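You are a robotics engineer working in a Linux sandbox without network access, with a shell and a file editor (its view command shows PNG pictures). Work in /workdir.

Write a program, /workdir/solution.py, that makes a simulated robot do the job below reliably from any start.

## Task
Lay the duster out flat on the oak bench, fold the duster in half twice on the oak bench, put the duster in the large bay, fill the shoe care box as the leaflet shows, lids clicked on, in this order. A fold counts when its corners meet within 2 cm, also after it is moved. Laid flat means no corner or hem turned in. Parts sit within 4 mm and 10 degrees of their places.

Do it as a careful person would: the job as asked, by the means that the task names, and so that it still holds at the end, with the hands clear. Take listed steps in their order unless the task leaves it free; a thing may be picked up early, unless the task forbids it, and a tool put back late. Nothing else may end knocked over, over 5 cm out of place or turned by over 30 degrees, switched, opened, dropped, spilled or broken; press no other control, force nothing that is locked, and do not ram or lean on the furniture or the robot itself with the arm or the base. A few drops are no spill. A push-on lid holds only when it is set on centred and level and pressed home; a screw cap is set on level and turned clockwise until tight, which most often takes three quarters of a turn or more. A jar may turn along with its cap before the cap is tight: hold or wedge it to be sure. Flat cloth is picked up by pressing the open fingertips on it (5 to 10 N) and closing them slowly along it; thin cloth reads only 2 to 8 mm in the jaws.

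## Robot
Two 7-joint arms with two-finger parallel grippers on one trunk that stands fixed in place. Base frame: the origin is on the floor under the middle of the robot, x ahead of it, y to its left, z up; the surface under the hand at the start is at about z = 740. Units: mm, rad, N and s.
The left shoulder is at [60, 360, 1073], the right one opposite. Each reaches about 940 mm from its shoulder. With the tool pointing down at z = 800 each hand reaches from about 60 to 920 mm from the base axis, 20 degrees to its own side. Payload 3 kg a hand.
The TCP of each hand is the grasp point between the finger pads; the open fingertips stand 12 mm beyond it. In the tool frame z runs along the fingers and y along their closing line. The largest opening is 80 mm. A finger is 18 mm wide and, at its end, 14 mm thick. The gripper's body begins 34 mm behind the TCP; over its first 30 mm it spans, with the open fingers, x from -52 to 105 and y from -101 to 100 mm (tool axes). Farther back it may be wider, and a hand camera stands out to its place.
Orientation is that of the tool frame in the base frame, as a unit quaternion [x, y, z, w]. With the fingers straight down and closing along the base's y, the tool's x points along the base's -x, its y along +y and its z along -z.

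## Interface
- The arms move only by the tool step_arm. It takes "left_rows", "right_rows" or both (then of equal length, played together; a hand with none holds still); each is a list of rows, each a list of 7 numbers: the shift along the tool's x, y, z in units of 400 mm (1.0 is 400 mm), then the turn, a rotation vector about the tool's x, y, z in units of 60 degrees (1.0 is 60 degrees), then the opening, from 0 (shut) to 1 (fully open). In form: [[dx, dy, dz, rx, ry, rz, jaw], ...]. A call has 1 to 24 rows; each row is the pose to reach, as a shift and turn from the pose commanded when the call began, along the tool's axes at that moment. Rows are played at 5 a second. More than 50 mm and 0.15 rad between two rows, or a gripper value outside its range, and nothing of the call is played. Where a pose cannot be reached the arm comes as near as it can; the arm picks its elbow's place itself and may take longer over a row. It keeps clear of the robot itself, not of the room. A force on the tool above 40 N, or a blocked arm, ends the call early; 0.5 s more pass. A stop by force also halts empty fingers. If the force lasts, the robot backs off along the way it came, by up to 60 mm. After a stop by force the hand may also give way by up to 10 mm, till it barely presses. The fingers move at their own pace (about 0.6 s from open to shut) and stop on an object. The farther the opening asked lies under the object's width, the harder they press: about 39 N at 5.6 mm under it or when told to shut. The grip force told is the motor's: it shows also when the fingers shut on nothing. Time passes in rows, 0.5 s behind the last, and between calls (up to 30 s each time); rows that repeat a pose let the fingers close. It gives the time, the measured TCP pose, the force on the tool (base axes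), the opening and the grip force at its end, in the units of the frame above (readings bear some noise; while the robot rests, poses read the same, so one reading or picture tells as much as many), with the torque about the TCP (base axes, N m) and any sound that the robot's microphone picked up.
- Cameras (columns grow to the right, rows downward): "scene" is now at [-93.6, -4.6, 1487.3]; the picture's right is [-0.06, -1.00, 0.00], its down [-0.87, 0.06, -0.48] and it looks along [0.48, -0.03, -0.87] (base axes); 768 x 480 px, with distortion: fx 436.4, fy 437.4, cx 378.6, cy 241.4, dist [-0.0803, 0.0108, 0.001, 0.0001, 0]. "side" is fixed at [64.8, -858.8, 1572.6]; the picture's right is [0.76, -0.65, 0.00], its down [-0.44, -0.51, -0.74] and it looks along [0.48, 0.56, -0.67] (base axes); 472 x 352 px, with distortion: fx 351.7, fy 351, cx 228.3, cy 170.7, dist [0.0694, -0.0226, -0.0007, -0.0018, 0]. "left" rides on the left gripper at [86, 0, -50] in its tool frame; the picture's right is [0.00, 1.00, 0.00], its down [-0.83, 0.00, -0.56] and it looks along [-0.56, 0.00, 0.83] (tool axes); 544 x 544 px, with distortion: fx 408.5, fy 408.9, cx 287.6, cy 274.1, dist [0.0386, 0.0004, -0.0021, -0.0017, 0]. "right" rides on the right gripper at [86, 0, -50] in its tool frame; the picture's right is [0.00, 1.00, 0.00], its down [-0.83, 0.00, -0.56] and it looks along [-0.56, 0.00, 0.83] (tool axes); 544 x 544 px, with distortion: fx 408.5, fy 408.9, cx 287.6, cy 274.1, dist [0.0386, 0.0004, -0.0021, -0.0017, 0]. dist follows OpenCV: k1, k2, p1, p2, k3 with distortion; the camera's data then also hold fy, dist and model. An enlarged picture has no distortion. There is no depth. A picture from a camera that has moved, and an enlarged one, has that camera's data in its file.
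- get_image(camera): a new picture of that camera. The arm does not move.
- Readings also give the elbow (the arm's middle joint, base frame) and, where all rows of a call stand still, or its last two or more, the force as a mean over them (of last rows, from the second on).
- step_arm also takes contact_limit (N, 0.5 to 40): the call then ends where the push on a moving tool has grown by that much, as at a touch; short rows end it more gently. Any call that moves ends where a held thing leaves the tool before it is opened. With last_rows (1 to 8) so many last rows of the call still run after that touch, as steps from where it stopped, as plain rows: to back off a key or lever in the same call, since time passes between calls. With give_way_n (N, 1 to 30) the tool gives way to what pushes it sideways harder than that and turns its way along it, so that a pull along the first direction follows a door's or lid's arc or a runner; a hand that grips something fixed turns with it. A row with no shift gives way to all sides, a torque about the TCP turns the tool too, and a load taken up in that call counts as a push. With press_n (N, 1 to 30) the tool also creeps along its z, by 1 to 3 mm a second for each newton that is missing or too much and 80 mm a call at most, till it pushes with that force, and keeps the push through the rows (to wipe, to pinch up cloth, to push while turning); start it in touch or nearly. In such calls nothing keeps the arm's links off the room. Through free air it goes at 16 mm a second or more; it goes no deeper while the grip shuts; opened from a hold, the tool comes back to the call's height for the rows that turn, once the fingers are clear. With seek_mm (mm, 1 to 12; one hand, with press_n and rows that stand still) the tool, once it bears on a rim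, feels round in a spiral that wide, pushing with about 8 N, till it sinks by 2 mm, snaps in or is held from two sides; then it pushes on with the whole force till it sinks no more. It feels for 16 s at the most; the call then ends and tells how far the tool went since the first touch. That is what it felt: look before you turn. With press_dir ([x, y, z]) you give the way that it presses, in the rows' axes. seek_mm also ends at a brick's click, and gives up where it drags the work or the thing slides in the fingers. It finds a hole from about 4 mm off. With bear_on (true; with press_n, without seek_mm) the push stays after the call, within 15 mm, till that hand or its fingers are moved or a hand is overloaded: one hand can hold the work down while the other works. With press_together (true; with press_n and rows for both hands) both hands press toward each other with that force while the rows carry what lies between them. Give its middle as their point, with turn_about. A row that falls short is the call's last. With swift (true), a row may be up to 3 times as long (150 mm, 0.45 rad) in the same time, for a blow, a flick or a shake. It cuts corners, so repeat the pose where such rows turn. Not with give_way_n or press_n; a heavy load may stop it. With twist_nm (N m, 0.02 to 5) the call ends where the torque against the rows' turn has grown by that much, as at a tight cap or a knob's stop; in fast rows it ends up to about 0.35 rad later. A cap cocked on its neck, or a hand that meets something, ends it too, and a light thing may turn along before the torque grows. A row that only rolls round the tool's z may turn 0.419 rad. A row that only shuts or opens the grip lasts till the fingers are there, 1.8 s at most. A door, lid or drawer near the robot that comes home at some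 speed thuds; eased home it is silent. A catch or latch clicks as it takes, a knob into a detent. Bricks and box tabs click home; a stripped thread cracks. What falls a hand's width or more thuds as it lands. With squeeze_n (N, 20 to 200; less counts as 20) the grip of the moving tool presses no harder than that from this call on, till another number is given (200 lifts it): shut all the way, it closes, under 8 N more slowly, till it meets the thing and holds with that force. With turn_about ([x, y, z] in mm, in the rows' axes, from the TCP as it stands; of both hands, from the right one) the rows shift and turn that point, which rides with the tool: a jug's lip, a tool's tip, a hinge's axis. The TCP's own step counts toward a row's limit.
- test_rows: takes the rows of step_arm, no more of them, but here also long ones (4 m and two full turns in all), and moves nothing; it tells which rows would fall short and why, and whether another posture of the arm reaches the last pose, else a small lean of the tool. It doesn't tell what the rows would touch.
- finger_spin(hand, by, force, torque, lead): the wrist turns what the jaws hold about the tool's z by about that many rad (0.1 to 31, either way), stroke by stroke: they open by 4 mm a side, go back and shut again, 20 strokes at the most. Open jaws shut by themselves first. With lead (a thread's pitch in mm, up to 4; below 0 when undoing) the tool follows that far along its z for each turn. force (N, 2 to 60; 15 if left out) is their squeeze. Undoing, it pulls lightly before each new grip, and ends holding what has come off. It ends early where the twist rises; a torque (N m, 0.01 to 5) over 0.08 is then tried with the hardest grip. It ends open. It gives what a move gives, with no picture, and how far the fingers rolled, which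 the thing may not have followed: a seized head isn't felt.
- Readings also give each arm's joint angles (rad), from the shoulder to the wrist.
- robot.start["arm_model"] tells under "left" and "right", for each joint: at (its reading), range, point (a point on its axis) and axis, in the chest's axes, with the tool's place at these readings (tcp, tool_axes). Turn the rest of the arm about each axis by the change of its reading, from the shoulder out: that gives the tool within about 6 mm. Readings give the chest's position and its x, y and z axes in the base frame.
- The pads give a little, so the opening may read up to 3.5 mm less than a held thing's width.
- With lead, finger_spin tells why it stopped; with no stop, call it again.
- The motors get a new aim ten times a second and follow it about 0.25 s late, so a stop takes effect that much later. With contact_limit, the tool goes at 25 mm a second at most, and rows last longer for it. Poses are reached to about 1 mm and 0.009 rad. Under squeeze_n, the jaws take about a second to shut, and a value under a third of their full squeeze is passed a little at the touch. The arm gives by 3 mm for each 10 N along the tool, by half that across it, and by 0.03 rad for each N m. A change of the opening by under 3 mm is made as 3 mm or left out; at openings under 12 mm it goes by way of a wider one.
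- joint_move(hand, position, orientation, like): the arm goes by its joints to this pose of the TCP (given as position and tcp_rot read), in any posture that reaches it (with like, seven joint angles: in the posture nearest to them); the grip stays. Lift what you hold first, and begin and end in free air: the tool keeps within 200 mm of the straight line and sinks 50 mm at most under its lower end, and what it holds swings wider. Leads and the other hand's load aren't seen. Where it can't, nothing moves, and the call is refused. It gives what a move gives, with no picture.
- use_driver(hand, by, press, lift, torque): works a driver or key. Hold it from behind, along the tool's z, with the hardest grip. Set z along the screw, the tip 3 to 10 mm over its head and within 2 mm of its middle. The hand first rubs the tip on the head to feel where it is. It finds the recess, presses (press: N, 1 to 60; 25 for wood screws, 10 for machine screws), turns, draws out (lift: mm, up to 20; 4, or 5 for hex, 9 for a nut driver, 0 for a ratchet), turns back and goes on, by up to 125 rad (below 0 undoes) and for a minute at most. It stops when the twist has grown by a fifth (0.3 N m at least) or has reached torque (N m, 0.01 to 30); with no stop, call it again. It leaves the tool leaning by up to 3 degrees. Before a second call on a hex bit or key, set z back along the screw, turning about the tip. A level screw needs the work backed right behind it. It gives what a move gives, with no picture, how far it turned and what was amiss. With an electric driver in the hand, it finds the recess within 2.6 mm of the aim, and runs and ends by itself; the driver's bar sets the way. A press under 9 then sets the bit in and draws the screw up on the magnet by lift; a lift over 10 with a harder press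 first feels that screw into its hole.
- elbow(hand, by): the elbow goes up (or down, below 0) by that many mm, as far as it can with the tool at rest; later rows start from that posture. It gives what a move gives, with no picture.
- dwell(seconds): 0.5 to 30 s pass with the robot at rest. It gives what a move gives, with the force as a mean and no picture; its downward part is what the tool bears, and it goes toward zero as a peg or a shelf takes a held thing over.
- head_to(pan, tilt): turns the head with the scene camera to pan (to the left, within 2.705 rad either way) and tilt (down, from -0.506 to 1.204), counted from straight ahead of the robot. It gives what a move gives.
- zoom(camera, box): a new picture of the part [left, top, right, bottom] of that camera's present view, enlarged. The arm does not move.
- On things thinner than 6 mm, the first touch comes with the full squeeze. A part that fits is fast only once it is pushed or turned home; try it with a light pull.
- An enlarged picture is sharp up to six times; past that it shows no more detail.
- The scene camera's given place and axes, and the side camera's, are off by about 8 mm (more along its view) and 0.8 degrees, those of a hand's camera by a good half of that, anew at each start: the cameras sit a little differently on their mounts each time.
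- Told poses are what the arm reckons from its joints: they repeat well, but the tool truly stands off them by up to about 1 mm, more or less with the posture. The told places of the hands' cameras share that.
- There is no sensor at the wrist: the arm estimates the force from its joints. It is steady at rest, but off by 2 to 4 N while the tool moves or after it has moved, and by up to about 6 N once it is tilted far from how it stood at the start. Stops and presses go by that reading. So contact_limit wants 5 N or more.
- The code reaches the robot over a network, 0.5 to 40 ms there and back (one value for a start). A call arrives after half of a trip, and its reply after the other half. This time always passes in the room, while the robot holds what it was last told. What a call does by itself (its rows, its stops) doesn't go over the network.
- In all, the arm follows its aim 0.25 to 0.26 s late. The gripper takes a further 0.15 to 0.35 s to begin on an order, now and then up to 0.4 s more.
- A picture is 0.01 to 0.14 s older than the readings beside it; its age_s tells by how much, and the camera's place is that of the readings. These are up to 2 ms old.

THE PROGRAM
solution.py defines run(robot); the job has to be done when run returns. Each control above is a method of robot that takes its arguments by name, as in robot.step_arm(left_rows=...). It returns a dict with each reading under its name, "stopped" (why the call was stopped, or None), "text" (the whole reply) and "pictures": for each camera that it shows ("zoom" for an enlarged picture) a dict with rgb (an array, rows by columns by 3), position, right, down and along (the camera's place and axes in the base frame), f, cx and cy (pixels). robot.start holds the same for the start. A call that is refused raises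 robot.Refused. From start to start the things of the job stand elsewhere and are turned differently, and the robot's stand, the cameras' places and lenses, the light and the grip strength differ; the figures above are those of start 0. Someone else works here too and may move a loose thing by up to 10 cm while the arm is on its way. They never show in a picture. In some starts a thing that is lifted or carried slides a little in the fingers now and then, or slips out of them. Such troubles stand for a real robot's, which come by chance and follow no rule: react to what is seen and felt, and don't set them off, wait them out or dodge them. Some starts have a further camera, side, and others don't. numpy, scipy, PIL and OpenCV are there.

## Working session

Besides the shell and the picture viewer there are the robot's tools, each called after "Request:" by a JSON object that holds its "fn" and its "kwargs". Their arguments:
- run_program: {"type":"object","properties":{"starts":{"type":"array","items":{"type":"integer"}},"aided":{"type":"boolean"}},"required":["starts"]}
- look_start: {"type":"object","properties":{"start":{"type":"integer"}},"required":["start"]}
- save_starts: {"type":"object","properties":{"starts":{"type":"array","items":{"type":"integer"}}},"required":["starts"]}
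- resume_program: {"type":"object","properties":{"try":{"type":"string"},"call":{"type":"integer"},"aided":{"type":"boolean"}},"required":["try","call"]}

Start 0 reads:
time: 0.0
left_position: [574.7, 157.1, 1085.8]
left_tcp_rot: [0.0, 1.0, 0.0, 0.0]
left_contact_force: [0.0, 0.0, 0.0]
left_moment: [0.0, 0.0, 0.0]
left_opening: 79.9
left_gripper_force: 0.2
left_joint angles: [0.298, 0.007, 0.077, 2.021, 0.0, 1.114, 0.375]
left_elbow: [138.9, 329.1, 1388.3]
right_position: [580.3, -343.7, 1052.4]
right_tcp_rot: [0.0, 1.0, 0.0, 0.0]
right_contact_force: [0.0, 0.0, 0.0]
right_moment: [0.0, 0.0, 0.0]
right_opening: 79.9
right_gripper_force: 0.1
right_joint angles: [0.038, -0.061, -0.007, 2.192, -0.002, 1.011, 0.031]
right_elbow: [122.8, -357.9, 1393.1]
chest position: [-0.2, -0.1, 1072.9]
chest axes: [[1.0, 0.0004, 0.0], [-0.0004, 1.0, 0.0], [0.0, 0.0, 1.0]]
head pan, tilt: [-0.065, 1.065]
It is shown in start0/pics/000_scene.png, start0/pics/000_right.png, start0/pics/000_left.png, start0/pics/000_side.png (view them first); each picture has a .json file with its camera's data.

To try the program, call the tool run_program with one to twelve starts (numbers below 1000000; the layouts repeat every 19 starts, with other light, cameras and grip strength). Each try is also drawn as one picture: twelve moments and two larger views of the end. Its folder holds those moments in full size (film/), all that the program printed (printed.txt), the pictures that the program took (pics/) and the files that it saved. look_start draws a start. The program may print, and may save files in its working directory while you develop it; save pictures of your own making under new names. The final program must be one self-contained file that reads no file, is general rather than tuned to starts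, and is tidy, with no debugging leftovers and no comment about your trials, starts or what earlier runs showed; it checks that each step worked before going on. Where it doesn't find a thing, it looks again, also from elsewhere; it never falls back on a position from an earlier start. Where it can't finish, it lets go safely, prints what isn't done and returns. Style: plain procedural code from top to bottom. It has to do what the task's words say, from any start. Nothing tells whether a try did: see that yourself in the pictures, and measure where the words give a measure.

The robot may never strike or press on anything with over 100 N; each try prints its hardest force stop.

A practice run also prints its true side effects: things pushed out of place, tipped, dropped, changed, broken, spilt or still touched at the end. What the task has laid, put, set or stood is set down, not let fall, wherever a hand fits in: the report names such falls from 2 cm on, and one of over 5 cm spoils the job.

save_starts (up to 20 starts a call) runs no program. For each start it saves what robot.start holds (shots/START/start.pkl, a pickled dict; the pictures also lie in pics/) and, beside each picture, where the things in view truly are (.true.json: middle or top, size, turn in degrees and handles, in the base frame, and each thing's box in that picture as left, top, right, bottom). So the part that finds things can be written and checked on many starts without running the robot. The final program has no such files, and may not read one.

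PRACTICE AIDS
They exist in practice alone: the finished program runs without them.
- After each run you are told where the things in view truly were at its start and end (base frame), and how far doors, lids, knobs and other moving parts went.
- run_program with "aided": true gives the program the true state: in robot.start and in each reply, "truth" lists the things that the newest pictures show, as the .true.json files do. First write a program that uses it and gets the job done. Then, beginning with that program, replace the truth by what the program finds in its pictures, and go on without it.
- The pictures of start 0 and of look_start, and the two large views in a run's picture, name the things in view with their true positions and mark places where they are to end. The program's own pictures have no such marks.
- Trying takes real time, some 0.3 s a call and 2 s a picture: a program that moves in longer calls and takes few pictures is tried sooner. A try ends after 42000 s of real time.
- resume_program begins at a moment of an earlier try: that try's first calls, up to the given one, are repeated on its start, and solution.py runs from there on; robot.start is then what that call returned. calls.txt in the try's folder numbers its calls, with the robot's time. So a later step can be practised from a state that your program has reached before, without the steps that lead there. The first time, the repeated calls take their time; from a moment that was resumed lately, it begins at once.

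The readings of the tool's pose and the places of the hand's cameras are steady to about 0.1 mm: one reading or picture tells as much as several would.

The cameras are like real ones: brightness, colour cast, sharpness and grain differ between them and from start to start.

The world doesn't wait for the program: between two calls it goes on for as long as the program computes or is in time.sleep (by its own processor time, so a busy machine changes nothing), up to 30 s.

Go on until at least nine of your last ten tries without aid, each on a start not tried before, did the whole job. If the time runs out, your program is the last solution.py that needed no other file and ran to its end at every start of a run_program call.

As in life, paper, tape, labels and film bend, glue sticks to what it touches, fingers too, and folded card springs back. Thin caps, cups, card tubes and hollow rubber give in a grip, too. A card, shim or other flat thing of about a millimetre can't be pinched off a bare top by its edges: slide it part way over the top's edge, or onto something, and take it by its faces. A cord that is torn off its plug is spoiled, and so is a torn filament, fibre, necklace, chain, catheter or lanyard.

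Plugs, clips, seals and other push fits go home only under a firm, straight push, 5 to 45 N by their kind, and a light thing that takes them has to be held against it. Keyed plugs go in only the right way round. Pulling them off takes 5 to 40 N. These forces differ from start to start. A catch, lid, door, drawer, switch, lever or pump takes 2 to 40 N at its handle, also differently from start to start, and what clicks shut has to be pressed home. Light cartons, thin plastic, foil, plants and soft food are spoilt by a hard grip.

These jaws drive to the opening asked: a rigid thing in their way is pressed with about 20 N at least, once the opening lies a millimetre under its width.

```bash
cd /workdir; ls -laR . | head -60; nproc; free -g; python3 -V; pip list 2>/dev/null | head -50
```

```text
.:
total 16
drwxr-xr-x  4 agent agent 4096 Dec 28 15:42 .
drwxr-xr-x 22 root  root  4096 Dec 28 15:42 ..
drwxr-xr-x  2 agent agent 4096 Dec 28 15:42 pics
drwxr-xr-x  3 agent agent 4096 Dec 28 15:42 start0

./pics:
total 8
drwxr-xr-x 2 agent agent 4096 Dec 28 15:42 .
drwxr-xr-x 4 agent agent 4096 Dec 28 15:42 ..

./start0:
total 12
drwxr-xr-x 3 agent agent 4096 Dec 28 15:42 .
drwxr-xr-x 4 agent agent 4096 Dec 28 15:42 ..
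drwxr-xr-x 2 agent agent 4096 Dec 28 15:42 pics

./start0/pics:
total 1664
drwxr-xr-x 2 agent agent   4096 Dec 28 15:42 .
drwxr-xr-x 3 agent agent   4096 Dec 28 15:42 ..
-rw-r--r-- 1 agent agent    268 Jan  1  1970 000_left.json
-rw-r--r-- 1 agent agent 396130 Jan  1  1970 000_left.png
-rw-r--r-- 1 agent agent    273 Jan  1  1970 000_right.json
-rw-r--r-- 1 agent agent 439813 Jan  1  1970 000_right.png
-rw-r--r-- 1 agent agent    272 Jan  1  1970 000_scene.json
-rw-r--r-- 1 agent agent 517866 Jan  1  1970 000_scene.png
-rw-r--r-- 1 agent agent    276 Jan  1  1970 000_side.json
-rw-r--r-- 1 agent agent 315630 Jan  1  1970 000_side.png
2
               total        used        free      shared  buff/cache   available
Mem:               3           0           3           0           0           3
Swap:              0           0           0
Python 3.13.15
```

View /workdir/start0/pics/000_scene.png

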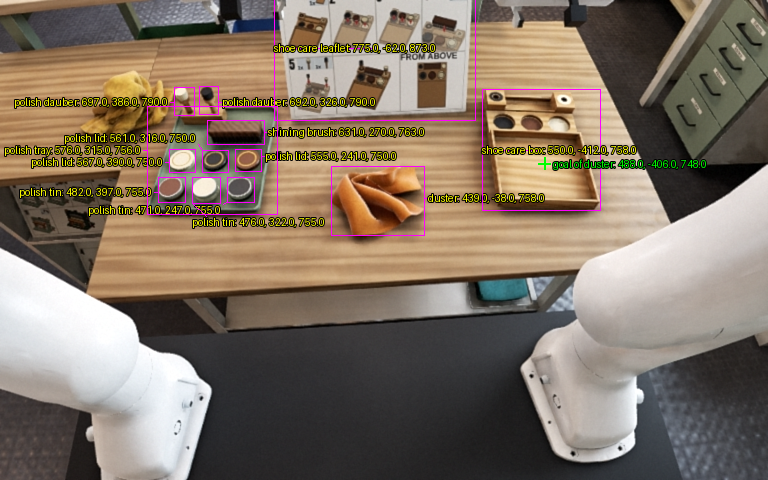

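View /workdir/start0/pics/000_right.png

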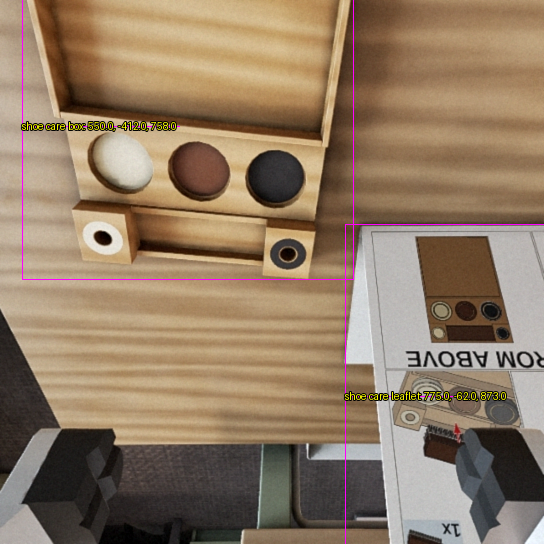

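View /workdir/start0/pics/000_left.png

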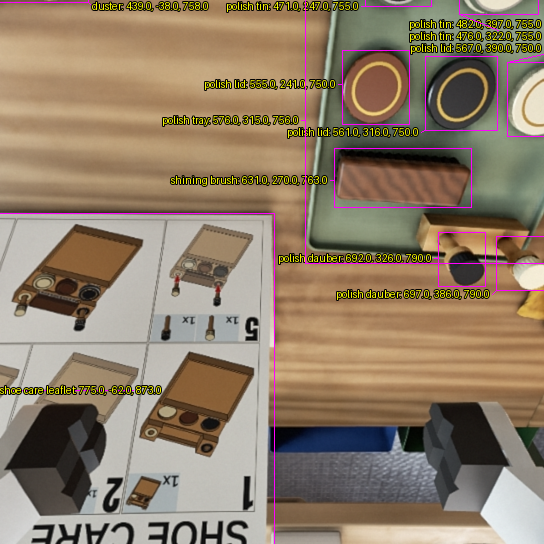

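View /workdir/start0/pics/000_side.png

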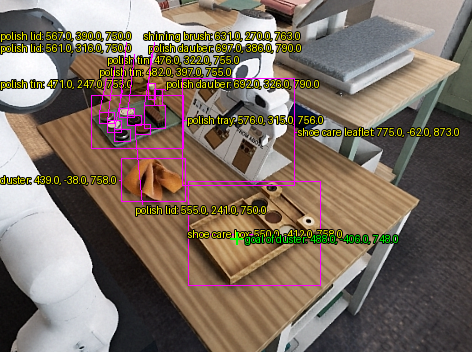

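Request:
{"fn": "save_starts", "kwargs": {"starts": [0,1,2,3,4,5,6,7,8,9,10,11,12,13,14,15,16,17,18]}}

```text
shots/0: start.pkl, pics/000_scene.true.json, pics/000_right.true.json, pics/000_left.true.json, pics/000_side.true.json
shots/1: start.pkl, pics/000_scene.true.json, pics/000_right.true.json, pics/000_left.true.json, pics/000_side.true.json
shots/2: start.pkl, pics/000_scene.true.json, pics/000_right.true.json, pics/000_left.true.json, pics/000_side.true.json
shots/3: start.pkl, pics/000_scene.true.json, pics/000_right.true.json, pics/000_left.true.json, pics/000_side.true.json
shots/4: start.pkl, pics/000_scene.true.json, pics/000_right.true.json, pics/000_left.true.json, pics/000_side.true.json
shots/5: start.pkl, pics/000_scene.true.json, pics/000_right.true.json, pics/000_left.true.json, pics/000_side.true.json
shots/6: start.pkl, pics/000_scene.true.json, pics/000_right.true.json, pics/000_left.true.json, pics/000_side.true.json
shots/7: start.pkl, pics/000_scene.true.json, pics/000_right.true.json, pics/000_left.true.json, pics/000_side.true.json
shots/8: start.pkl, pics/000_scene.true.json, pics/000_right.true.json, pics/000_left.true.json, pics/000_side.true.json
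shots/9: start.pkl, pics/000_scene.true.json, pics/000_right.true.json, pics/000_left.true.json, pics/000_side.true.json
shots/10: start.pkl, pics/000_scene.true.json, pics/000_right.true.json, pics/000_left.true.json, pics/000_side.true.json
shots/11: start.pkl, pics/000_scene.true.json, pics/000_right.true.json, pics/000_left.true.json, pics/000_side.true.json
shots/12: start.pkl, pics/000_scene.true.json, pics/000_right.true.json, pics/000_left.true.json, pics/000_side.true.json
shots/13: start.pkl, pics/000_scene.true.json, pics/000_right.true.json, pics/000_left.true.json, pics/000_side.true.json
shots/14: start.pkl, pics/000_scene.true.json, pics/000_right.true.json, pics/000_left.true.json, pics/000_side.true.json
shots/15: start.pkl, pics/000_scene.true.json, pics/000_right.true.json, pics/000_left.true.json, pics/000_side.true.json
shots/16: start.pkl, pics/000_scene.true.json, pics/000_right.true.json, pics/000_left.true.json, pics/000_side.true.json
shots/17: start.pkl, pics/000_scene.true.json, pics/000_right.true.json, pics/000_left.true.json, pics/000_side.true.json
shots/18: start.pkl, pics/000_scene.true.json, pics/000_right.true.json, pics/000_left.true.json, pics/000_side.true.json
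```

```bash
cd /workdir; cat start0/pics/*.json; python3 -c "
import numpy, scipy, cv2, PIL; print(numpy.__version__, scipy.__version__, cv2.__version__, PIL.__version__)"; python3 -c "import matplotlib; print(matplotlib.__version__)"; python3 -c "import mujoco"; which gcc g++ cc
```

```text
{"position": [487.6, 156.0, 1136.0], "right": [-0.0013, 1.0, 0.0004], "down": [0.827, 0.0008, 0.5622], "along": [0.5622, 0.001, -0.827], "f": 408.5, "cx": 287.6, "cy": 274.1, "fy": 408.9, "dist": [0.0386, 0.0004, -0.0021, -0.0017, 0], "model": "radial", "age_s": 0.03}{"position": [493.6, -342.5, 1102.8], "right": [-0.0014, 1.0, -0.0003], "down": [0.8272, 0.0013, 0.5619], "along": [0.5619, 0.0006, -0.8272], "f": 408.5, "cx": 287.6, "cy": 274.1, "fy": 408.9, "dist": [0.0386, 0.0004, -0.0021, -0.0017, 0], "model": "radial", "age_s": 0.03}{"position": [-93.6, -4.6, 1487.3], "right": [-0.0647, -0.9979, 0.0], "down": [-0.873, 0.0566, -0.4844], "along": [0.4834, -0.0313, -0.8748], "f": 436.4, "cx": 378.6, "cy": 241.4, "fy": 437.4, "dist": [-0.0803, 0.0108, 0.001, 0.0001, 0], "model": "radial", "age_s": 0.028}{"position": [64.8, -858.8, 1572.6], "right": [0.7582, -0.6521, 0.0], "down": [-0.4387, -0.5101, -0.7398], "along": [0.4824, 0.5609, -0.6728], "f": 351.7, "cx": 228.3, "cy": 170.7, "fy": 351.0, "dist": [0.0694, -0.0226, -0.0007, -0.0018, 0], "model": "radial", "age_s": 0.097}2.3.5 1.16.1 4.12.0 12.3.0Traceback (most recent call last):
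  File "<string>", line 1, in <module>
    import matplotlib; print(matplotlib.__version__)
    ^^^^^^^^^^^^^^^^^
ModuleNotFoundError: No module named 'matplotlib'
which: no gcc in (/usr/local/sbin:/usr/local/bin:/usr/sbin:/usr/bin:/sbin:/bin)
which: no g++ in (/usr/local/sbin:/usr/local/bin:/usr/sbin:/usr/bin:/sbin:/bin)
which: no cc in (/usr/local/sbin:/usr/local/bin:/usr/sbin:/usr/bin:/sbin:/bin)
```

```bash
cd /workdir; ls shots/0 shots/0/pics; cat shots/0/pics/000_scene.true.json; echo; python3 -c "
import pickle
d=pickle.load(open('shots/0/start.pkl','rb'))
for k,v in d.items():
    if k=='pictures':
        for c,p in v.items():
            print(c,{kk:(vv.shape if kk=='rgb' else vv) for kk,vv in p.items()})
    else: print(repr(k),':',v)
"
```

```text
shots/0:
pics
start.pkl

shots/0/pics:
000_left.json
000_left.png
000_left.true.json
000_right.json
000_right.png
000_right.true.json
000_scene.json
000_scene.png
000_scene.true.json
000_side.json
000_side.png
000_side.true.json
{"time_s": 0.0, "things": [{"name": "duster", "centre": [439.0, -38.0, 758.0], "corners": [[346.0, 14.0, 751.0], [392.0, -130.0, 752.0], [504.0, -127.0, 757.0], [438.0, 56.0, 742.0]], "top_z": 789.0, "own_corners": [[504.0, -127.0, 757.0], [449.0, -74.0, 741.0], [364.0, -21.0, 741.0], [402.0, -136.0, 746.0]], "lies_open": 0.27, "box": [331, 166, 424, 235]}, {"name": "oak bench", "top": [645.0, -62.0, 740.0], "size": [1190.0, 790.0], "yaw": -90.0}, {"name": "large bay", "top": [488.0, -406.0, 748.0], "size": [200.0, 185.0], "yaw": -96.0}, {"name": "shoe care box", "centre": [550.0, -412.0, 758.0], "size": [210.0, 320.0, 36.0], "yaw": -96.0, "tilt": 0, "foot_top_z": [740.0, 776.0], "box": [482, 89, 600, 210]}, {"name": "polish tin", "centre": [471.0, 247.0, 755.0], "size": [52.0, 52.0, 21.0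], "yaw": -94.0, "tilt": 0, "foot_top_z": [745.0, 766.0], "box": [227, 177, 254, 202]}, {"name": "polish tin", "centre": [482.0, 397.0, 755.0], "size": [52.0, 52.0, 21.0], "yaw": -94.0, "tilt": 0, "foot_top_z": [745.0, 766.0], "box": [158, 177, 185, 202]}, {"name": "polish tin", "centre": [476.0, 322.0, 755.0], "size": [52.0, 52.0, 21.0], "yaw": -94.0, "tilt": 0, "foot_top_z": [745.0, 766.0], "box": [192, 177, 220, 203]}, {"name": "polish dauber", "centre": [692.0, 326.0, 790.0], "size": [27.0, 27.0, 90.0], "yaw": -94.0, "tilt": 0, "foot_top_z": [745.0, 835.0], "box": [199, 86, 218, 114]}, {"name": "polish dauber", "centre": [697.0, 386.0, 790.0], "size": [27.0, 27.0, 90.0], "yaw": -94.0, "tilt": 0, "foot_top_z": [745.0, 835.0], "box": [174, 87, 194, 115]}, {"name": "shining brush", "centre": [631.0, 270.0, 763.0], "size": [119.0, 38.0, 37.0], "yaw": -94.0, "tilt": 0, "foot_top_z": [745.0, 782.0], "box": [207, 120, 264, 144]}, {"name": "polish lid", "centre": [561.0, 316.0, 750.0], "size": [56.0, 56.0, 10.0], "yaw": -94.0, "tilt": 0, "foot_top_z": [745.0, 755.0], "box": [202, 150, 228, 172]}, {"name": "polish lid", "centre": [555.0, 241.0, 750.0], "size": [56.0, 56.0, 10.0], "yaw": -94.0, "tilt": 0, "foot_top_z": [745.0, 755.0], "box": [235, 149, 261, 171]}, {"name": "polish lid", "centre": [567.0, 390.0, 750.0], "size": [56.0, 56.0, 10.0], "yaw": -94.0, "tilt": 0, "foot_top_z": [745.0, 755.0], "box": [169, 149, 195, 172]}, {"name": "polish tray", "centre": [576.0, 315.0, 756.0], "size": [240.0, 300.0, 33.0], "yaw": -94.0, "tilt": 0, "foot_top_z": [740.0, 773.0], "box": [147, 106, 277, 214]}, {"name": "shoe care leaflet", "centre": [775.0, -62.0, 873.0], "size": [420.0, 193.0, 265.0], "yaw": -90.0, "tilt": 0, "foot_top_z": [740.0, 1005.0], "box": [274, -18, 475, 120]}]}
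'stopped' : None
'text' : time: 0.0
left_position: [574.7, 157.1, 1085.8]
left_tcp_rot: [0.0, 1.0, 0.0, 0.0]
left_contact_force: [0.0, 0.0, 0.0]
left_moment: [0.0, 0.0, 0.0]
left_opening: 79.9
left_gripper_force: 0.2
left_joint angles: [0.298, 0.007, 0.077, 2.021, 0.0, 1.114, 0.375]
left_elbow: [138.9, 329.1, 1388.3]
right_position: [580.3, -343.7, 1052.4]
right_tcp_rot: [0.0, 1.0, 0.0, 0.0]
right_contact_force: [0.0, 0.0, 0.0]
right_moment: [0.0, 0.0, 0.0]
right_opening: 79.9
right_gripper_force: 0.1
right_joint angles: [0.038, -0.061, -0.007, 2.192, -0.002, 1.011, 0.031]
right_elbow: [122.8, -357.9, 1393.1]
chest position: [-0.2, -0.1, 1072.9]
chest axes: [[1.0, 0.0004, 0.0], [-0.0004, 1.0, 0.0], [0.0, 0.0, 1.0]]
head pan, tilt: [-0.065, 1.065]
'time' : 0.0
'left_position' : [574.7, 157.1, 1085.8]
'left_tcp_rot' : [0.0, 1.0, 0.0, 0.0]
'left_contact_force' : [0.0, 0.0, 0.0]
'left_moment' : [0.0, 0.0, 0.0]
'left_opening' : 79.9
'left_gripper_force' : 0.2
'left_joint angles' : [0.298, 0.007, 0.077, 2.021, 0.0, 1.114, 0.375]
'left_elbow' : [138.9, 329.1, 1388.3]
'right_position' : [580.3, -343.7, 1052.4]
'right_tcp_rot' : [0.0, 1.0, 0.0, 0.0]
'right_contact_force' : [0.0, 0.0, 0.0]
'right_moment' : [0.0, 0.0, 0.0]
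'right_opening' : 79.9
'right_gripper_force' : 0.1
'right_joint angles' : [0.038, -0.061, -0.007, 2.192, -0.002, 1.011, 0.031]
'right_elbow' : [122.8, -357.9, 1393.1]
'chest position' : [-0.2, -0.1, 1072.9]
'chest axes' : [[1.0, 0.0004, 0.0], [-0.0004, 1.0, 0.0], [0.0, 0.0, 1.0]]
'head pan, tilt' : [-0.065, 1.065]
scene {'position': array([ -93.6,   -4.6, 1487.3]), 'right': array([-0.0647, -0.9979,  0.    ]), 'down': array([-0.873 ,  0.0566, -0.4844]), 'along': array([ 0.4834, -0.0313, -0.8748]), 'f': 436.4, 'cx': 378.6, 'cy': 241.4, 'fy': 437.4, 'dist': array([-0.0803,  0.0108,  0.001 ,  0.0001,  0.    ]), 'model': 'radial', 'age_s': 0.028, 'rgb': (480, 768, 3)}
right {'position': array([ 493.6, -342.5, 1102.8]), 'right': array([-1.4e-03,  1.0e+00, -3.0e-04]), 'down': array([0.8272, 0.0013, 0.5619]), 'along': array([ 5.619e-01,  6.000e-04, -8.272e-01]), 'f': 408.5, 'cx': 287.6, 'cy': 274.1, 'fy': 408.9, 'dist': array([ 0.0386,  0.0004, -0.0021, -0.0017,  0.    ]), 'model': 'radial', 'age_s': 0.03, 'rgb': (544, 544, 3)}
left {'position': array([ 487.6,  156. , 1136. ]), 'right': array([-1.3e-03,  1.0e+00,  4.0e-04]), 'down': array([8.270e-01, 8.000e-04, 5.622e-01]), 'along': array([ 0.5622,  0.001 , -0.827 ]), 'f': 408.5, 'cx': 287.6, 'cy': 274.1, 'fy': 408.9, 'dist': array([ 0.0386,  0.0004, -0.0021, -0.0017,  0.    ]), 'model': 'radial', 'age_s': 0.03, 'rgb': (544, 544, 3)}
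side {'position': array([  64.8, -858.8, 1572.6]), 'right': array([ 0.7582, -0.6521,  0.    ]), 'down': array([-0.4387, -0.5101, -0.7398]), 'along': array([ 0.4824,  0.5609, -0.6728]), 'f': 351.7, 'cx': 228.3, 'cy': 170.7, 'fy': 351.0, 'dist': array([ 0.0694, -0.0226, -0.0007, -0.0018,  0.    ]), 'model': 'radial', 'age_s': 0.097, 'rgb': (352, 472, 3)}
'arm_model' : {'left': {'at': [0.29915, 0.00663, 0.07679, 2.02179, -0.0007, 1.11317, 0.37594], 'range': [[-2.86234, 2.86234], [-1.72788, 1.72788], [-2.86234, 2.86234], [0.10472, 3.03687], [-2.86234, 2.86234], [-0.57596, 3.12414], [-3.64774, 2.07694]], 'point': [[60.0, 360.0, 0.0], [60.0, 360.0, 0.0], [62.0, 359.4, 316.0], [138.7, 329.1, 315.5], [493.1, 189.2, 219.8], [493.1, 189.2, 219.8], [574.9, 156.9, 112.8]], 'axis': [[0.0, 0.0, -1.0], [0.2947, 0.9556, 0.0], [-0.0063, 0.0019, -1.0], [0.3671, 0.9302, -0.0005], [-0.8344, 0.3295, 0.4418], [0.3673, 0.9301, 0.0001], [0.0, 0.0, 1.0]], 'slides': [False, False, False, False, False, False, False], 'tcp': [574.9, 156.9, 12.8], 'tool_axes': [[-1.0, 0.0001, 0.0], [0.0001, 1.0, 0.0], [0.0, 0.0, -1.0]]}, 'right': {'at': [0.03875, -0.06074, -0.00733, 2.19126, -0.00105, 1.01142, 0.03194], 'range': [[-2.86234, 2.86234], [-1.72788, 1.72788], [-2.86234, 2.86234], [0.10472, 3.03687], [-2.86234, 2.86234], [-0.57596, 3.12414], [-3.64774, 2.07694]], 'point': [[60.0, -360.0, 0.0], [60.0, -360.0, 0.0], [40.8, -360.7, 315.4], [123.1, -358.2, 320.4], [492.2, -346.5, 186.5], [492.2, -346.5, 186.5], [580.1, -343.8, 79.4]], 'axis': [[0.0, 0.0, 1.0], [-0.0386, 0.9993, 0.0], [-0.0607, -0.0023, 0.9982], [-0.0313, 0.9995, 0.0004], [0.847, 0.0268, -0.5309], [-0.0319, 0.9995, -0.0004], [-0.0003, -0.0005, -1.0]], 'slides': [False, False, False, False, False, False, False], 'tcp': [580.1, -343.8, -20.6], 'tool_axes':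 [[-1.0, 0.0001, 0.0003], [0.0001, 1.0, -0.0005], [-0.0003, -0.0005, -1.0]]}}
```

```bash
cd /workdir; mkdir -p tmp; cat > tmp/m.py <<'E'
import cv2, numpy as np, pickle, json
ims=[]
for s in range(19):
    d=pickle.load(open(f'shots/{s}/start.pkl','rb'))
    im=d['pictures']['scene']['rgb'][:,:,::-1].copy()
    cv2.putText(im,str(s),(10,470),0,1.2,(0,255,255),2)
    ims.append(im)
    t=json.load(open(f'shots/{s}/pics/000_scene.true.json'))
    print('==',s,list(d['pictures']),d['left_position'],d['right_position'],d['head pan, tilt'],d['chest position'],d['pictures']['scene']['position'])
    for th in t['things']:
        if th['name'] in('duster','oak bench','large bay','shoe care box','polish tray','shoe care leaflet','shining brush'):
            print('   ',th['name'],th.get('centre',th.get('top')),th.get('size'),th.get('yaw'),th.get('lies_open',''))
    print('   ',sorted(set(th['name'] for th in t['things'])), len(t['things']))
ims.append(np.zeros_like(ims[0]))
for k in range(5):
    g=ims[4*k:4*k+4]
    cv2.imwrite(f'tmp/scenes{k}.png',np.vstack([np.hstack(g[:2]),np.hstack(g[2:])]))
E
python3 tmp/m.py
```

```text
== 0 ['scene', 'right', 'left', 'side'] [574.7, 157.1, 1085.8] [580.3, -343.7, 1052.4] [-0.065, 1.065] [-0.2, -0.1, 1072.9] [ -93.6   -4.6 1487.3]
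    duster [439.0, -38.0, 758.0] None None 0.27
    oak bench [645.0, -62.0, 740.0] [1190.0, 790.0] -90.0 
    large bay [488.0, -406.0, 748.0] [200.0, 185.0] -96.0 
    shoe care box [550.0, -412.0, 758.0] [210.0, 320.0, 36.0] -96.0 
    shining brush [631.0, 270.0, 763.0] [119.0, 38.0, 37.0] -94.0 
    polish tray [576.0, 315.0, 756.0] [240.0, 300.0, 33.0] -94.0 
    shoe care leaflet [775.0, -62.0, 873.0] [420.0, 193.0, 265.0] -90.0 
    ['duster', 'large bay', 'oak bench', 'polish dauber', 'polish lid', 'polish tin', 'polish tray', 'shining brush', 'shoe care box', 'shoe care leaflet'] 15
== 1 ['scene', 'right', 'left', 'side'] [408.0, 46.6, 1068.6] [471.5, -369.1, 1060.9] [-0.197, 0.883] [0.0, 0.1, 1072.9] [ -82.5  -16.3 1501.3]
    duster [539.0, -138.0, 758.0] None None 0.27
    oak bench [745.0, -162.0, 740.0] [1190.0, 790.0] -90.0 
    large bay [546.0, -499.0, 748.0] [200.0, 185.0] -82.0 
    shoe care box [608.0, -490.0, 758.0] [210.0, 320.0, 36.0] -82.0 
    shining brush [721.0, 149.0, 763.0] [119.0, 38.0, 37.0] -91.0 
    polish tray [664.0, 190.0, 756.0] [240.0, 300.0, 33.0] -91.0 
    ['duster', 'large bay', 'oak bench', 'polish dauber', 'polish lid', 'polish tin', 'polish tray', 'shining brush', 'shoe care box'] 14
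== 2 ['scene', 'right', 'left', 'side'] [441.9, 743.7, 1000.9] [549.8, -185.7, 1022.9] [0.052, 0.855] [-0.1, -0.1, 1072.9] [ -79.4    4.3 1503.6]
    duster [539.0, 62.0, 758.0] None None 0.27
    oak bench [745.0, 38.0, 740.0] [1190.0, 790.0] -90.0 
    large bay [617.0, -260.0, 748.0] [200.0, 185.0] -98.0 
    shoe care box [679.0, -268.0, 758.0] [210.0, 320.0, 36.0] -98.0 
    shining brush [718.0, 328.0, 763.0] [119.0, 38.0, 37.0] -90.0 
    shoe care leaflet [875.0, 38.0, 873.0] [420.0, 193.0, 265.0] -90.0 
    ['duster', 'large bay', 'oak bench', 'polish dauber', 'polish lid', 'polish tin', 'shining brush', 'shoe care box', 'shoe care leaflet'] 14
== 3 ['scene', 'right', 'left', 'side'] [661.0, 184.8, 1052.0] [451.3, -262.3, 1043.8] [-0.145, 0.883] [0.0, 0.1, 1073.1] [ -80.   -12.4 1499. ]
    duster [539.0, -38.0, 758.0] None None 0.27
    oak bench [745.0, -62.0, 740.0] [1190.0, 790.0] -90.0 
    large bay [568.0, -354.0, 748.0] [200.0, 185.0] -105.0 
    shoe care box [629.0, -370.0, 758.0] [210.0, 320.0, 36.0] -105.0 
    shining brush [733.0, 251.0, 763.0] [119.0, 38.0, 37.0] -91.0 
    polish tray [675.0, 292.0, 756.0] [240.0, 300.0, 33.0] -91.0 
    shoe care leaflet [875.0, -62.0, 873.0] [420.0, 193.0, 265.0] -90.0 
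    ['duster', 'large bay', 'oak bench', 'polish dauber', 'polish lid', 'polish tin', 'polish tray', 'shining brush', 'shoe care box', 'shoe care leaflet'] 15
== 4 ['scene', 'right', 'left', 'side'] [664.0, 217.2, 1060.9] [626.0, -306.1, 1086.3] [-0.047, 0.906] [0.1, -0.0, 1072.9] [ -82.5   -3.8 1499.3]
    duster [489.0, 12.0, 758.0] None None 0.27
    oak bench [695.0, -12.0, 740.0] [1190.0, 790.0] -90.0 
    large bay [537.0, -342.0, 748.0] [200.0, 185.0] -97.0 
    shoe care box [599.0, -350.0, 758.0] [210.0, 320.0, 36.0] -97.0 
    shining brush [668.0, 279.0, 763.0] [119.0, 38.0, 37.0] -90.0 
    polish tray [610.0, 319.0, 756.0] [240.0, 300.0, 33.0] -90.0 
    shoe care leaflet [825.0, -12.0, 873.0] [420.0, 193.0, 265.0] -90.0 
    ['duster', 'large bay', 'oak bench', 'polish dauber', 'polish lid', 'polish tin', 'polish tray', 'shining brush', 'shoe care box', 'shoe care leaflet'] 15
== 5 ['scene', 'right', 'left', 'side'] [542.7, 190.3, 1060.3] [604.7, -294.8, 1066.9] [0.049, 0.867] [0.1, -0.1, 1073.0] [ -80.1    4.  1502.6]
    duster [489.0, 62.0, 758.0] None None 0.27
    oak bench [695.0, 38.0, 740.0] [1190.0, 790.0] -90.0 
    large bay [540.0, -303.0, 748.0] [200.0, 185.0] -97.0 
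    shoe care box [602.0, -311.0, 758.0] [210.0, 320.0, 36.0] -97.0 
    shining brush [667.0, 338.0, 763.0] [119.0, 38.0, 37.0] -95.0 
    polish tray [613.0, 382.0, 756.0] [240.0, 300.0, 33.0] -95.0 
    shoe care leaflet [825.0, 38.0, 873.0] [420.0, 193.0, 265.0] -90.0 
    ['duster', 'large bay', 'oak bench', 'polish dauber', 'polish lid', 'polish tin', 'polish tray', 'shining brush', 'shoe care box', 'shoe care leaflet'] 15
== 6 ['scene', 'right', 'left', 'side'] [495.2, 230.7, 991.1] [491.6, -259.2, 1030.0] [0.033, 0.922] [-0.0, 0.1, 1073.2] [ -83.4    2.6 1498. ]
    duster [439.0, 12.0, 758.0] None None 0.27
    oak bench [645.0, -12.0, 740.0] [1190.0, 790.0] -90.0 
    large bay [481.0, -314.0, 748.0] [200.0, 185.0] -121.0 
    shoe care box [535.0, -346.0, 758.0] [210.0, 320.0, 36.0] -121.0 
    shining brush [632.0, 305.0, 763.0] [119.0, 38.0, 37.0] -90.0 
    polish tray [573.0, 345.0, 756.0] [240.0, 300.0, 33.0] -90.0 
    shoe care leaflet [775.0, -12.0, 873.0] [420.0, 193.0, 265.0] -90.0 
    ['duster', 'large bay', 'oak bench', 'polish dauber', 'polish lid', 'polish tin', 'polish tray', 'shining brush', 'shoe care box', 'shoe care leaflet'] 15
== 7 ['scene', 'right', 'left', 'side'] [524.1, 203.3, 1016.2] [620.9, -319.9, 1004.4] [-0.129, 0.948] [0.1, -0.0, 1073.1] [ -85.7  -10.2 1496. ]
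    duster [439.0, -38.0, 758.0] None None 0.27
    oak bench [645.0, -62.0, 740.0] [1190.0, 790.0] -90.0 
    large bay [466.0, -317.0, 748.0] [200.0, 185.0] -117.0 
    shoe care box [522.0, -345.0, 758.0] [210.0, 320.0, 36.0] -117.0 
    shining brush [651.0, 264.0, 763.0] [119.0, 38.0, 37.0] -91.0 
    polish tray [593.0, 305.0, 756.0] [240.0, 300.0, 33.0] -91.0 
    shoe care leaflet [781.0, -58.0, 873.0] [420.0, 193.0, 265.0] -90.0 
    ['duster', 'large bay', 'oak bench', 'polish dauber', 'polish lid', 'polish tin', 'polish tray', 'shining brush', 'shoe care box', 'shoe care leaflet'] 15
== 8 ['scene', 'right', 'left', 'side'] [581.9, 131.7, 998.3] [514.8, -251.7, 1084.6] [-0.045, 0.939] [-0.0, -0.0, 1073.0] [ -84.6   -3.6 1496.7]
    duster [439.0, -38.0, 758.0] None None 0.27
    oak bench [645.0, -62.0, 740.0] [1190.0, 790.0] -90.0 
    large bay [444.0, -378.0, 748.0] [200.0, 185.0] -102.0 
    shoe care box [505.0, -391.0, 758.0] [210.0, 320.0, 36.0] -102.0 
    shining brush [627.0, 252.0, 763.0] [119.0, 38.0, 37.0] -94.0 
    polish tray [573.0, 296.0, 756.0] [240.0, 300.0, 33.0] -94.0 
    shoe care leaflet [775.0, -62.0, 873.0] [420.0, 193.0, 265.0] -90.0 
    ['duster', 'large bay', 'oak bench', 'polish dauber', 'polish lid', 'polish tin', 'polish tray', 'shining brush', 'shoe care box', 'shoe care leaflet'] 15
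== 9 ['scene', 'right', 'left', 'side'] [617.9, 231.6, 1034.6] [504.7, -177.6, 1011.2] [0.038, 0.904] [-0.0, 0.0, 1073.0] [ -82.2    3.  1499.5]
    duster [489.0, 62.0, 758.0] None None 0.27
    oak bench [695.0, 38.0, 740.0] [1190.0, 790.0] -90.0 
    large bay [555.0, -264.0, 748.0] [200.0, 185.0] -121.0 
    shoe care box [609.0, -296.0, 758.0] [210.0, 320.0, 36.0] -121.0 
    shining brush [698.0, 361.0, 763.0] [119.0, 38.0, 37.0] -93.0 
    polish tray [642.0, 404.0, 756.0] [240.0, 300.0, 33.0] -93.0 
    shoe care leaflet [835.0, 43.0, 873.0] [420.0, 193.0, 265.0] -90.0 
    ['duster', 'large bay', 'oak bench', 'polish dauber', 'polish lid', 'polish tin', 'polish tray', 'shining brush', 'shoe care box', 'shoe care leaflet'] 15
== 10 ['scene', 'right', 'left', 'side'] [504.3, 261.6, 1020.3] [592.5, -228.1, 990.6] [0.063, 0.894] [-0.1, -0.3, 1073.0] [ -81.7    5.3 1500.3]
    duster [489.0, 62.0, 758.0] None None 0.27
    oak bench [695.0, 38.0, 740.0] [1190.0, 790.0] -90.0 
    large bay [557.0, -281.0, 748.0] [200.0, 185.0] -112.0 
    shoe care box [615.0, -304.0, 758.0] [210.0, 320.0, 36.0] -112.0 
    shining brush [699.0, 349.0, 763.0] [119.0, 38.0, 37.0] -92.0 
    polish tray [642.0, 391.0, 756.0] [240.0, 300.0, 33.0] -92.0 
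    shoe care leaflet [825.0, 38.0, 873.0] [420.0, 193.0, 265.0] -90.0 
    ['duster', 'large bay', 'oak bench', 'polish dauber', 'polish lid', 'polish tin', 'polish tray', 'shining brush', 'shoe care box', 'shoe care leaflet'] 15
== 11 ['scene', 'right', 'left', 'side'] [602.8, 144.5, 1051.8] [479.1, -308.1, 1022.1] [-0.188, 0.934] [0.1, 0.0, 1073.0] [ -85.5  -14.9 1497.1]
    duster [439.0, -88.0, 758.0] None None 0.27
    oak bench [645.0, -112.0, 740.0] [1190.0, 790.0] -90.0 
    large bay [478.0, -354.0, 748.0] [200.0, 185.0] -117.0 
    shoe care box [534.0, -382.0, 758.0] [210.0, 320.0, 36.0] -117.0 
    shining brush [634.0, 213.0, 763.0] [119.0, 38.0, 37.0] -87.0 
    polish tray [574.0, 250.0, 756.0] [240.0, 300.0, 33.0] -87.0 
    shoe care leaflet [775.0, -112.0, 873.0] [420.0, 193.0, 265.0] -90.0 
    ['duster', 'large bay', 'oak bench', 'polish dauber', 'polish lid', 'polish tin', 'polish tray', 'shining brush', 'shoe care box', 'shoe care leaflet'] 15
== 12 ['scene', 'right', 'left', 'side'] [633.9, 37.5, 1067.1] [408.5, -314.7, 1037.4] [-0.232, 0.963] [0.1, 0.1, 1073.1] [ -88.2  -18.  1494.8]
    duster [439.0, -138.0, 758.0] None None 0.27
    oak bench [645.0, -162.0, 740.0] [1190.0, 790.0] -90.0 
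    large bay [458.0, -450.0, 748.0] [200.0, 185.0] -115.0 
    shoe care box [515.0, -475.0, 758.0] [210.0, 320.0, 36.0] -115.0 
    shining brush [618.0, 145.0, 763.0] [119.0, 38.0, 37.0] -94.0 
    shoe care leaflet [788.0, -174.0, 873.0] [420.0, 193.0, 265.0] -92.0 
    polish tray [563.0, 189.0, 756.0] [240.0, 300.0, 33.0] -94.0 
    ['duster', 'large bay', 'oak bench', 'polish dauber', 'polish lid', 'polish tin', 'polish tray', 'shining brush', 'shoe care box', 'shoe care leaflet'] 15
== 13 ['scene', 'right', 'left', 'side'] [595.0, 212.2, 1088.8] [579.1, -286.7, 1040.9] [-0.072, 0.881] [-0.1, 0.1, 1073.0] [ -81.    -5.9 1501.4]
    duster [489.0, -38.0, 758.0] None None 0.27
    oak bench [695.0, -62.0, 740.0] [1190.0, 790.0] -90.0 
    large bay [545.0, -414.0, 748.0] [200.0, 185.0] -86.0 
    shoe care box [607.0, -409.0, 758.0] [210.0, 320.0, 36.0] -86.0 
    shining brush [667.0, 238.0, 763.0] [119.0, 38.0, 37.0] -93.0 
    polish tray [611.0, 281.0, 756.0] [240.0, 300.0, 33.0] -93.0 
    shoe care leaflet [825.0, -62.0, 873.0] [420.0, 193.0, 265.0] -90.0 
    ['duster', 'large bay', 'oak bench', 'polish dauber', 'polish lid', 'polish tin', 'polish tray', 'shining brush', 'shoe care box', 'shoe care leaflet'] 15
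== 14 ['scene', 'right', 'left', 'side'] [593.7, 221.4, 1067.2] [508.4, -288.0, 1081.9] [-0.117, 0.944] [-0.1, 0.0, 1073.2] [ -85.4   -9.3 1496.3]
    duster [439.0, -38.0, 758.0] None None 0.27
    oak bench [645.0, -62.0, 740.0] [1190.0, 790.0] -90.0 
    large bay [498.0, -388.0, 748.0] [200.0, 185.0] -91.0 
    shoe care box [560.0, -389.0, 758.0] [210.0, 320.0, 36.0] -91.0 
    shining brush [640.0, 255.0, 763.0] [119.0, 38.0, 37.0] -94.0 
    polish tray [585.0, 299.0, 756.0] [240.0, 300.0, 33.0] -94.0 
    shoe care leaflet [775.0, -62.0, 873.0] [420.0, 193.0, 265.0] -90.0 
    ['duster', 'large bay', 'oak bench', 'polish dauber', 'polish lid', 'polish tin', 'polish tray', 'shining brush', 'shoe care box', 'shoe care leaflet'] 15
== 15 ['scene', 'right', 'left', 'side'] [551.3, 179.2, 989.9] [510.8, -228.4, 1043.2] [-0.026, 0.829] [0.2, 0.1, 1073.1] [ -77.7   -2.2 1505.8]
    duster [589.0, 12.0, 758.0] None None 0.27
    oak bench [795.0, -12.0, 740.0] [1190.0, 790.0] -90.0 
    large bay [605.0, -251.0, 748.0] [200.0, 185.0] -112.0 
    shoe care box [664.0, -274.0, 758.0] [210.0, 320.0, 36.0] -112.0 
    shining brush [770.0, 307.0, 763.0] [119.0, 38.0, 37.0] -98.0 
    polish tray [718.0, 355.0, 756.0] [240.0, 300.0, 33.0] -98.0 
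    ['duster', 'large bay', 'oak bench', 'polish dauber', 'polish lid', 'polish tin', 'polish tray', 'shining brush', 'shoe care box'] 14
== 16 ['scene', 'right', 'left', 'side'] [530.0, 210.3, 1013.1] [552.1, -288.3, 1059.2] [-0.122, 0.951] [-0.1, -0.1, 1073.0] [ -85.9   -9.5 1495.7]
    duster [439.0, -38.0, 758.0] None None 0.27
    oak bench [645.0, -62.0, 740.0] [1190.0, 790.0] -90.0 
    large bay [457.0, -364.0, 748.0] [200.0, 185.0] -97.0 
    shoe care box [519.0, -372.0, 758.0] [210.0, 320.0, 36.0] -97.0 
    shining brush [629.0, 241.0, 763.0] [119.0, 38.0, 37.0] -94.0 
    polish tray [574.0, 285.0, 756.0] [240.0, 300.0, 33.0] -94.0 
    shoe care leaflet [775.0, -62.0, 873.0] [420.0, 193.0, 265.0] -90.0 
    ['duster', 'large bay', 'oak bench', 'polish dauber', 'polish lid', 'polish tin', 'polish tray', 'shining brush', 'shoe care box', 'shoe care leaflet'] 15
== 17 ['scene', 'right', 'left', 'side'] [592.1, 199.5, 1040.7] [498.9, -178.9, 1071.4] [-0.04, 0.894] [-0.2, 0.1, 1073.0] [ -81.6   -3.3 1500.5]
    duster [489.0, 12.0, 758.0] None None 0.27
    oak bench [695.0, -12.0, 740.0] [1190.0, 790.0] -90.0 
    large bay [531.0, -337.0, 748.0] [200.0, 185.0] -99.0 
    shoe care box [593.0, -347.0, 758.0] [210.0, 320.0, 36.0] -99.0 
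    shining brush [691.0, 315.0, 763.0] [119.0, 38.0, 37.0] -82.0 
    polish tray [628.0, 346.0, 756.0] [240.0, 300.0, 33.0] -82.0 
    shoe care leaflet [825.0, -12.0, 873.0] [420.0, 193.0, 265.0] -90.0 
    ['duster', 'large bay', 'oak bench', 'polish dauber', 'polish lid', 'polish tin', 'polish tray', 'shining brush', 'shoe care box', 'shoe care leaflet'] 15
== 18 ['scene', 'right', 'left', 'side'] [509.1, 214.6, 1031.3] [495.4, -156.7, 1084.0] [0.021, 0.885] [-0.1, 0.1, 1072.9] [ -81.     1.8 1501. ]
    duster [489.0, 62.0, 758.0] None None 0.27
    oak bench [695.0, 38.0, 740.0] [1190.0, 790.0] -90.0 
    large bay [502.0, -258.0, 748.0] [200.0, 185.0] -100.0 
    shoe care box [563.0, -268.0, 758.0] [210.0, 320.0, 36.0] -100.0 
    shining brush [678.0, 367.0, 763.0] [119.0, 38.0, 37.0] -99.0 
    polish tray [627.0, 416.0, 756.0] [240.0, 300.0, 33.0] -99.0 
    shoe care leaflet [825.0, 38.0, 873.0] [420.0, 193.0, 265.0] -90.0 
    ['duster', 'large bay', 'oak bench', 'polish dauber', 'polish lid', 'polish tin', 'polish tray', 'shining brush', 'shoe care box', 'shoe care leaflet'] 15
```

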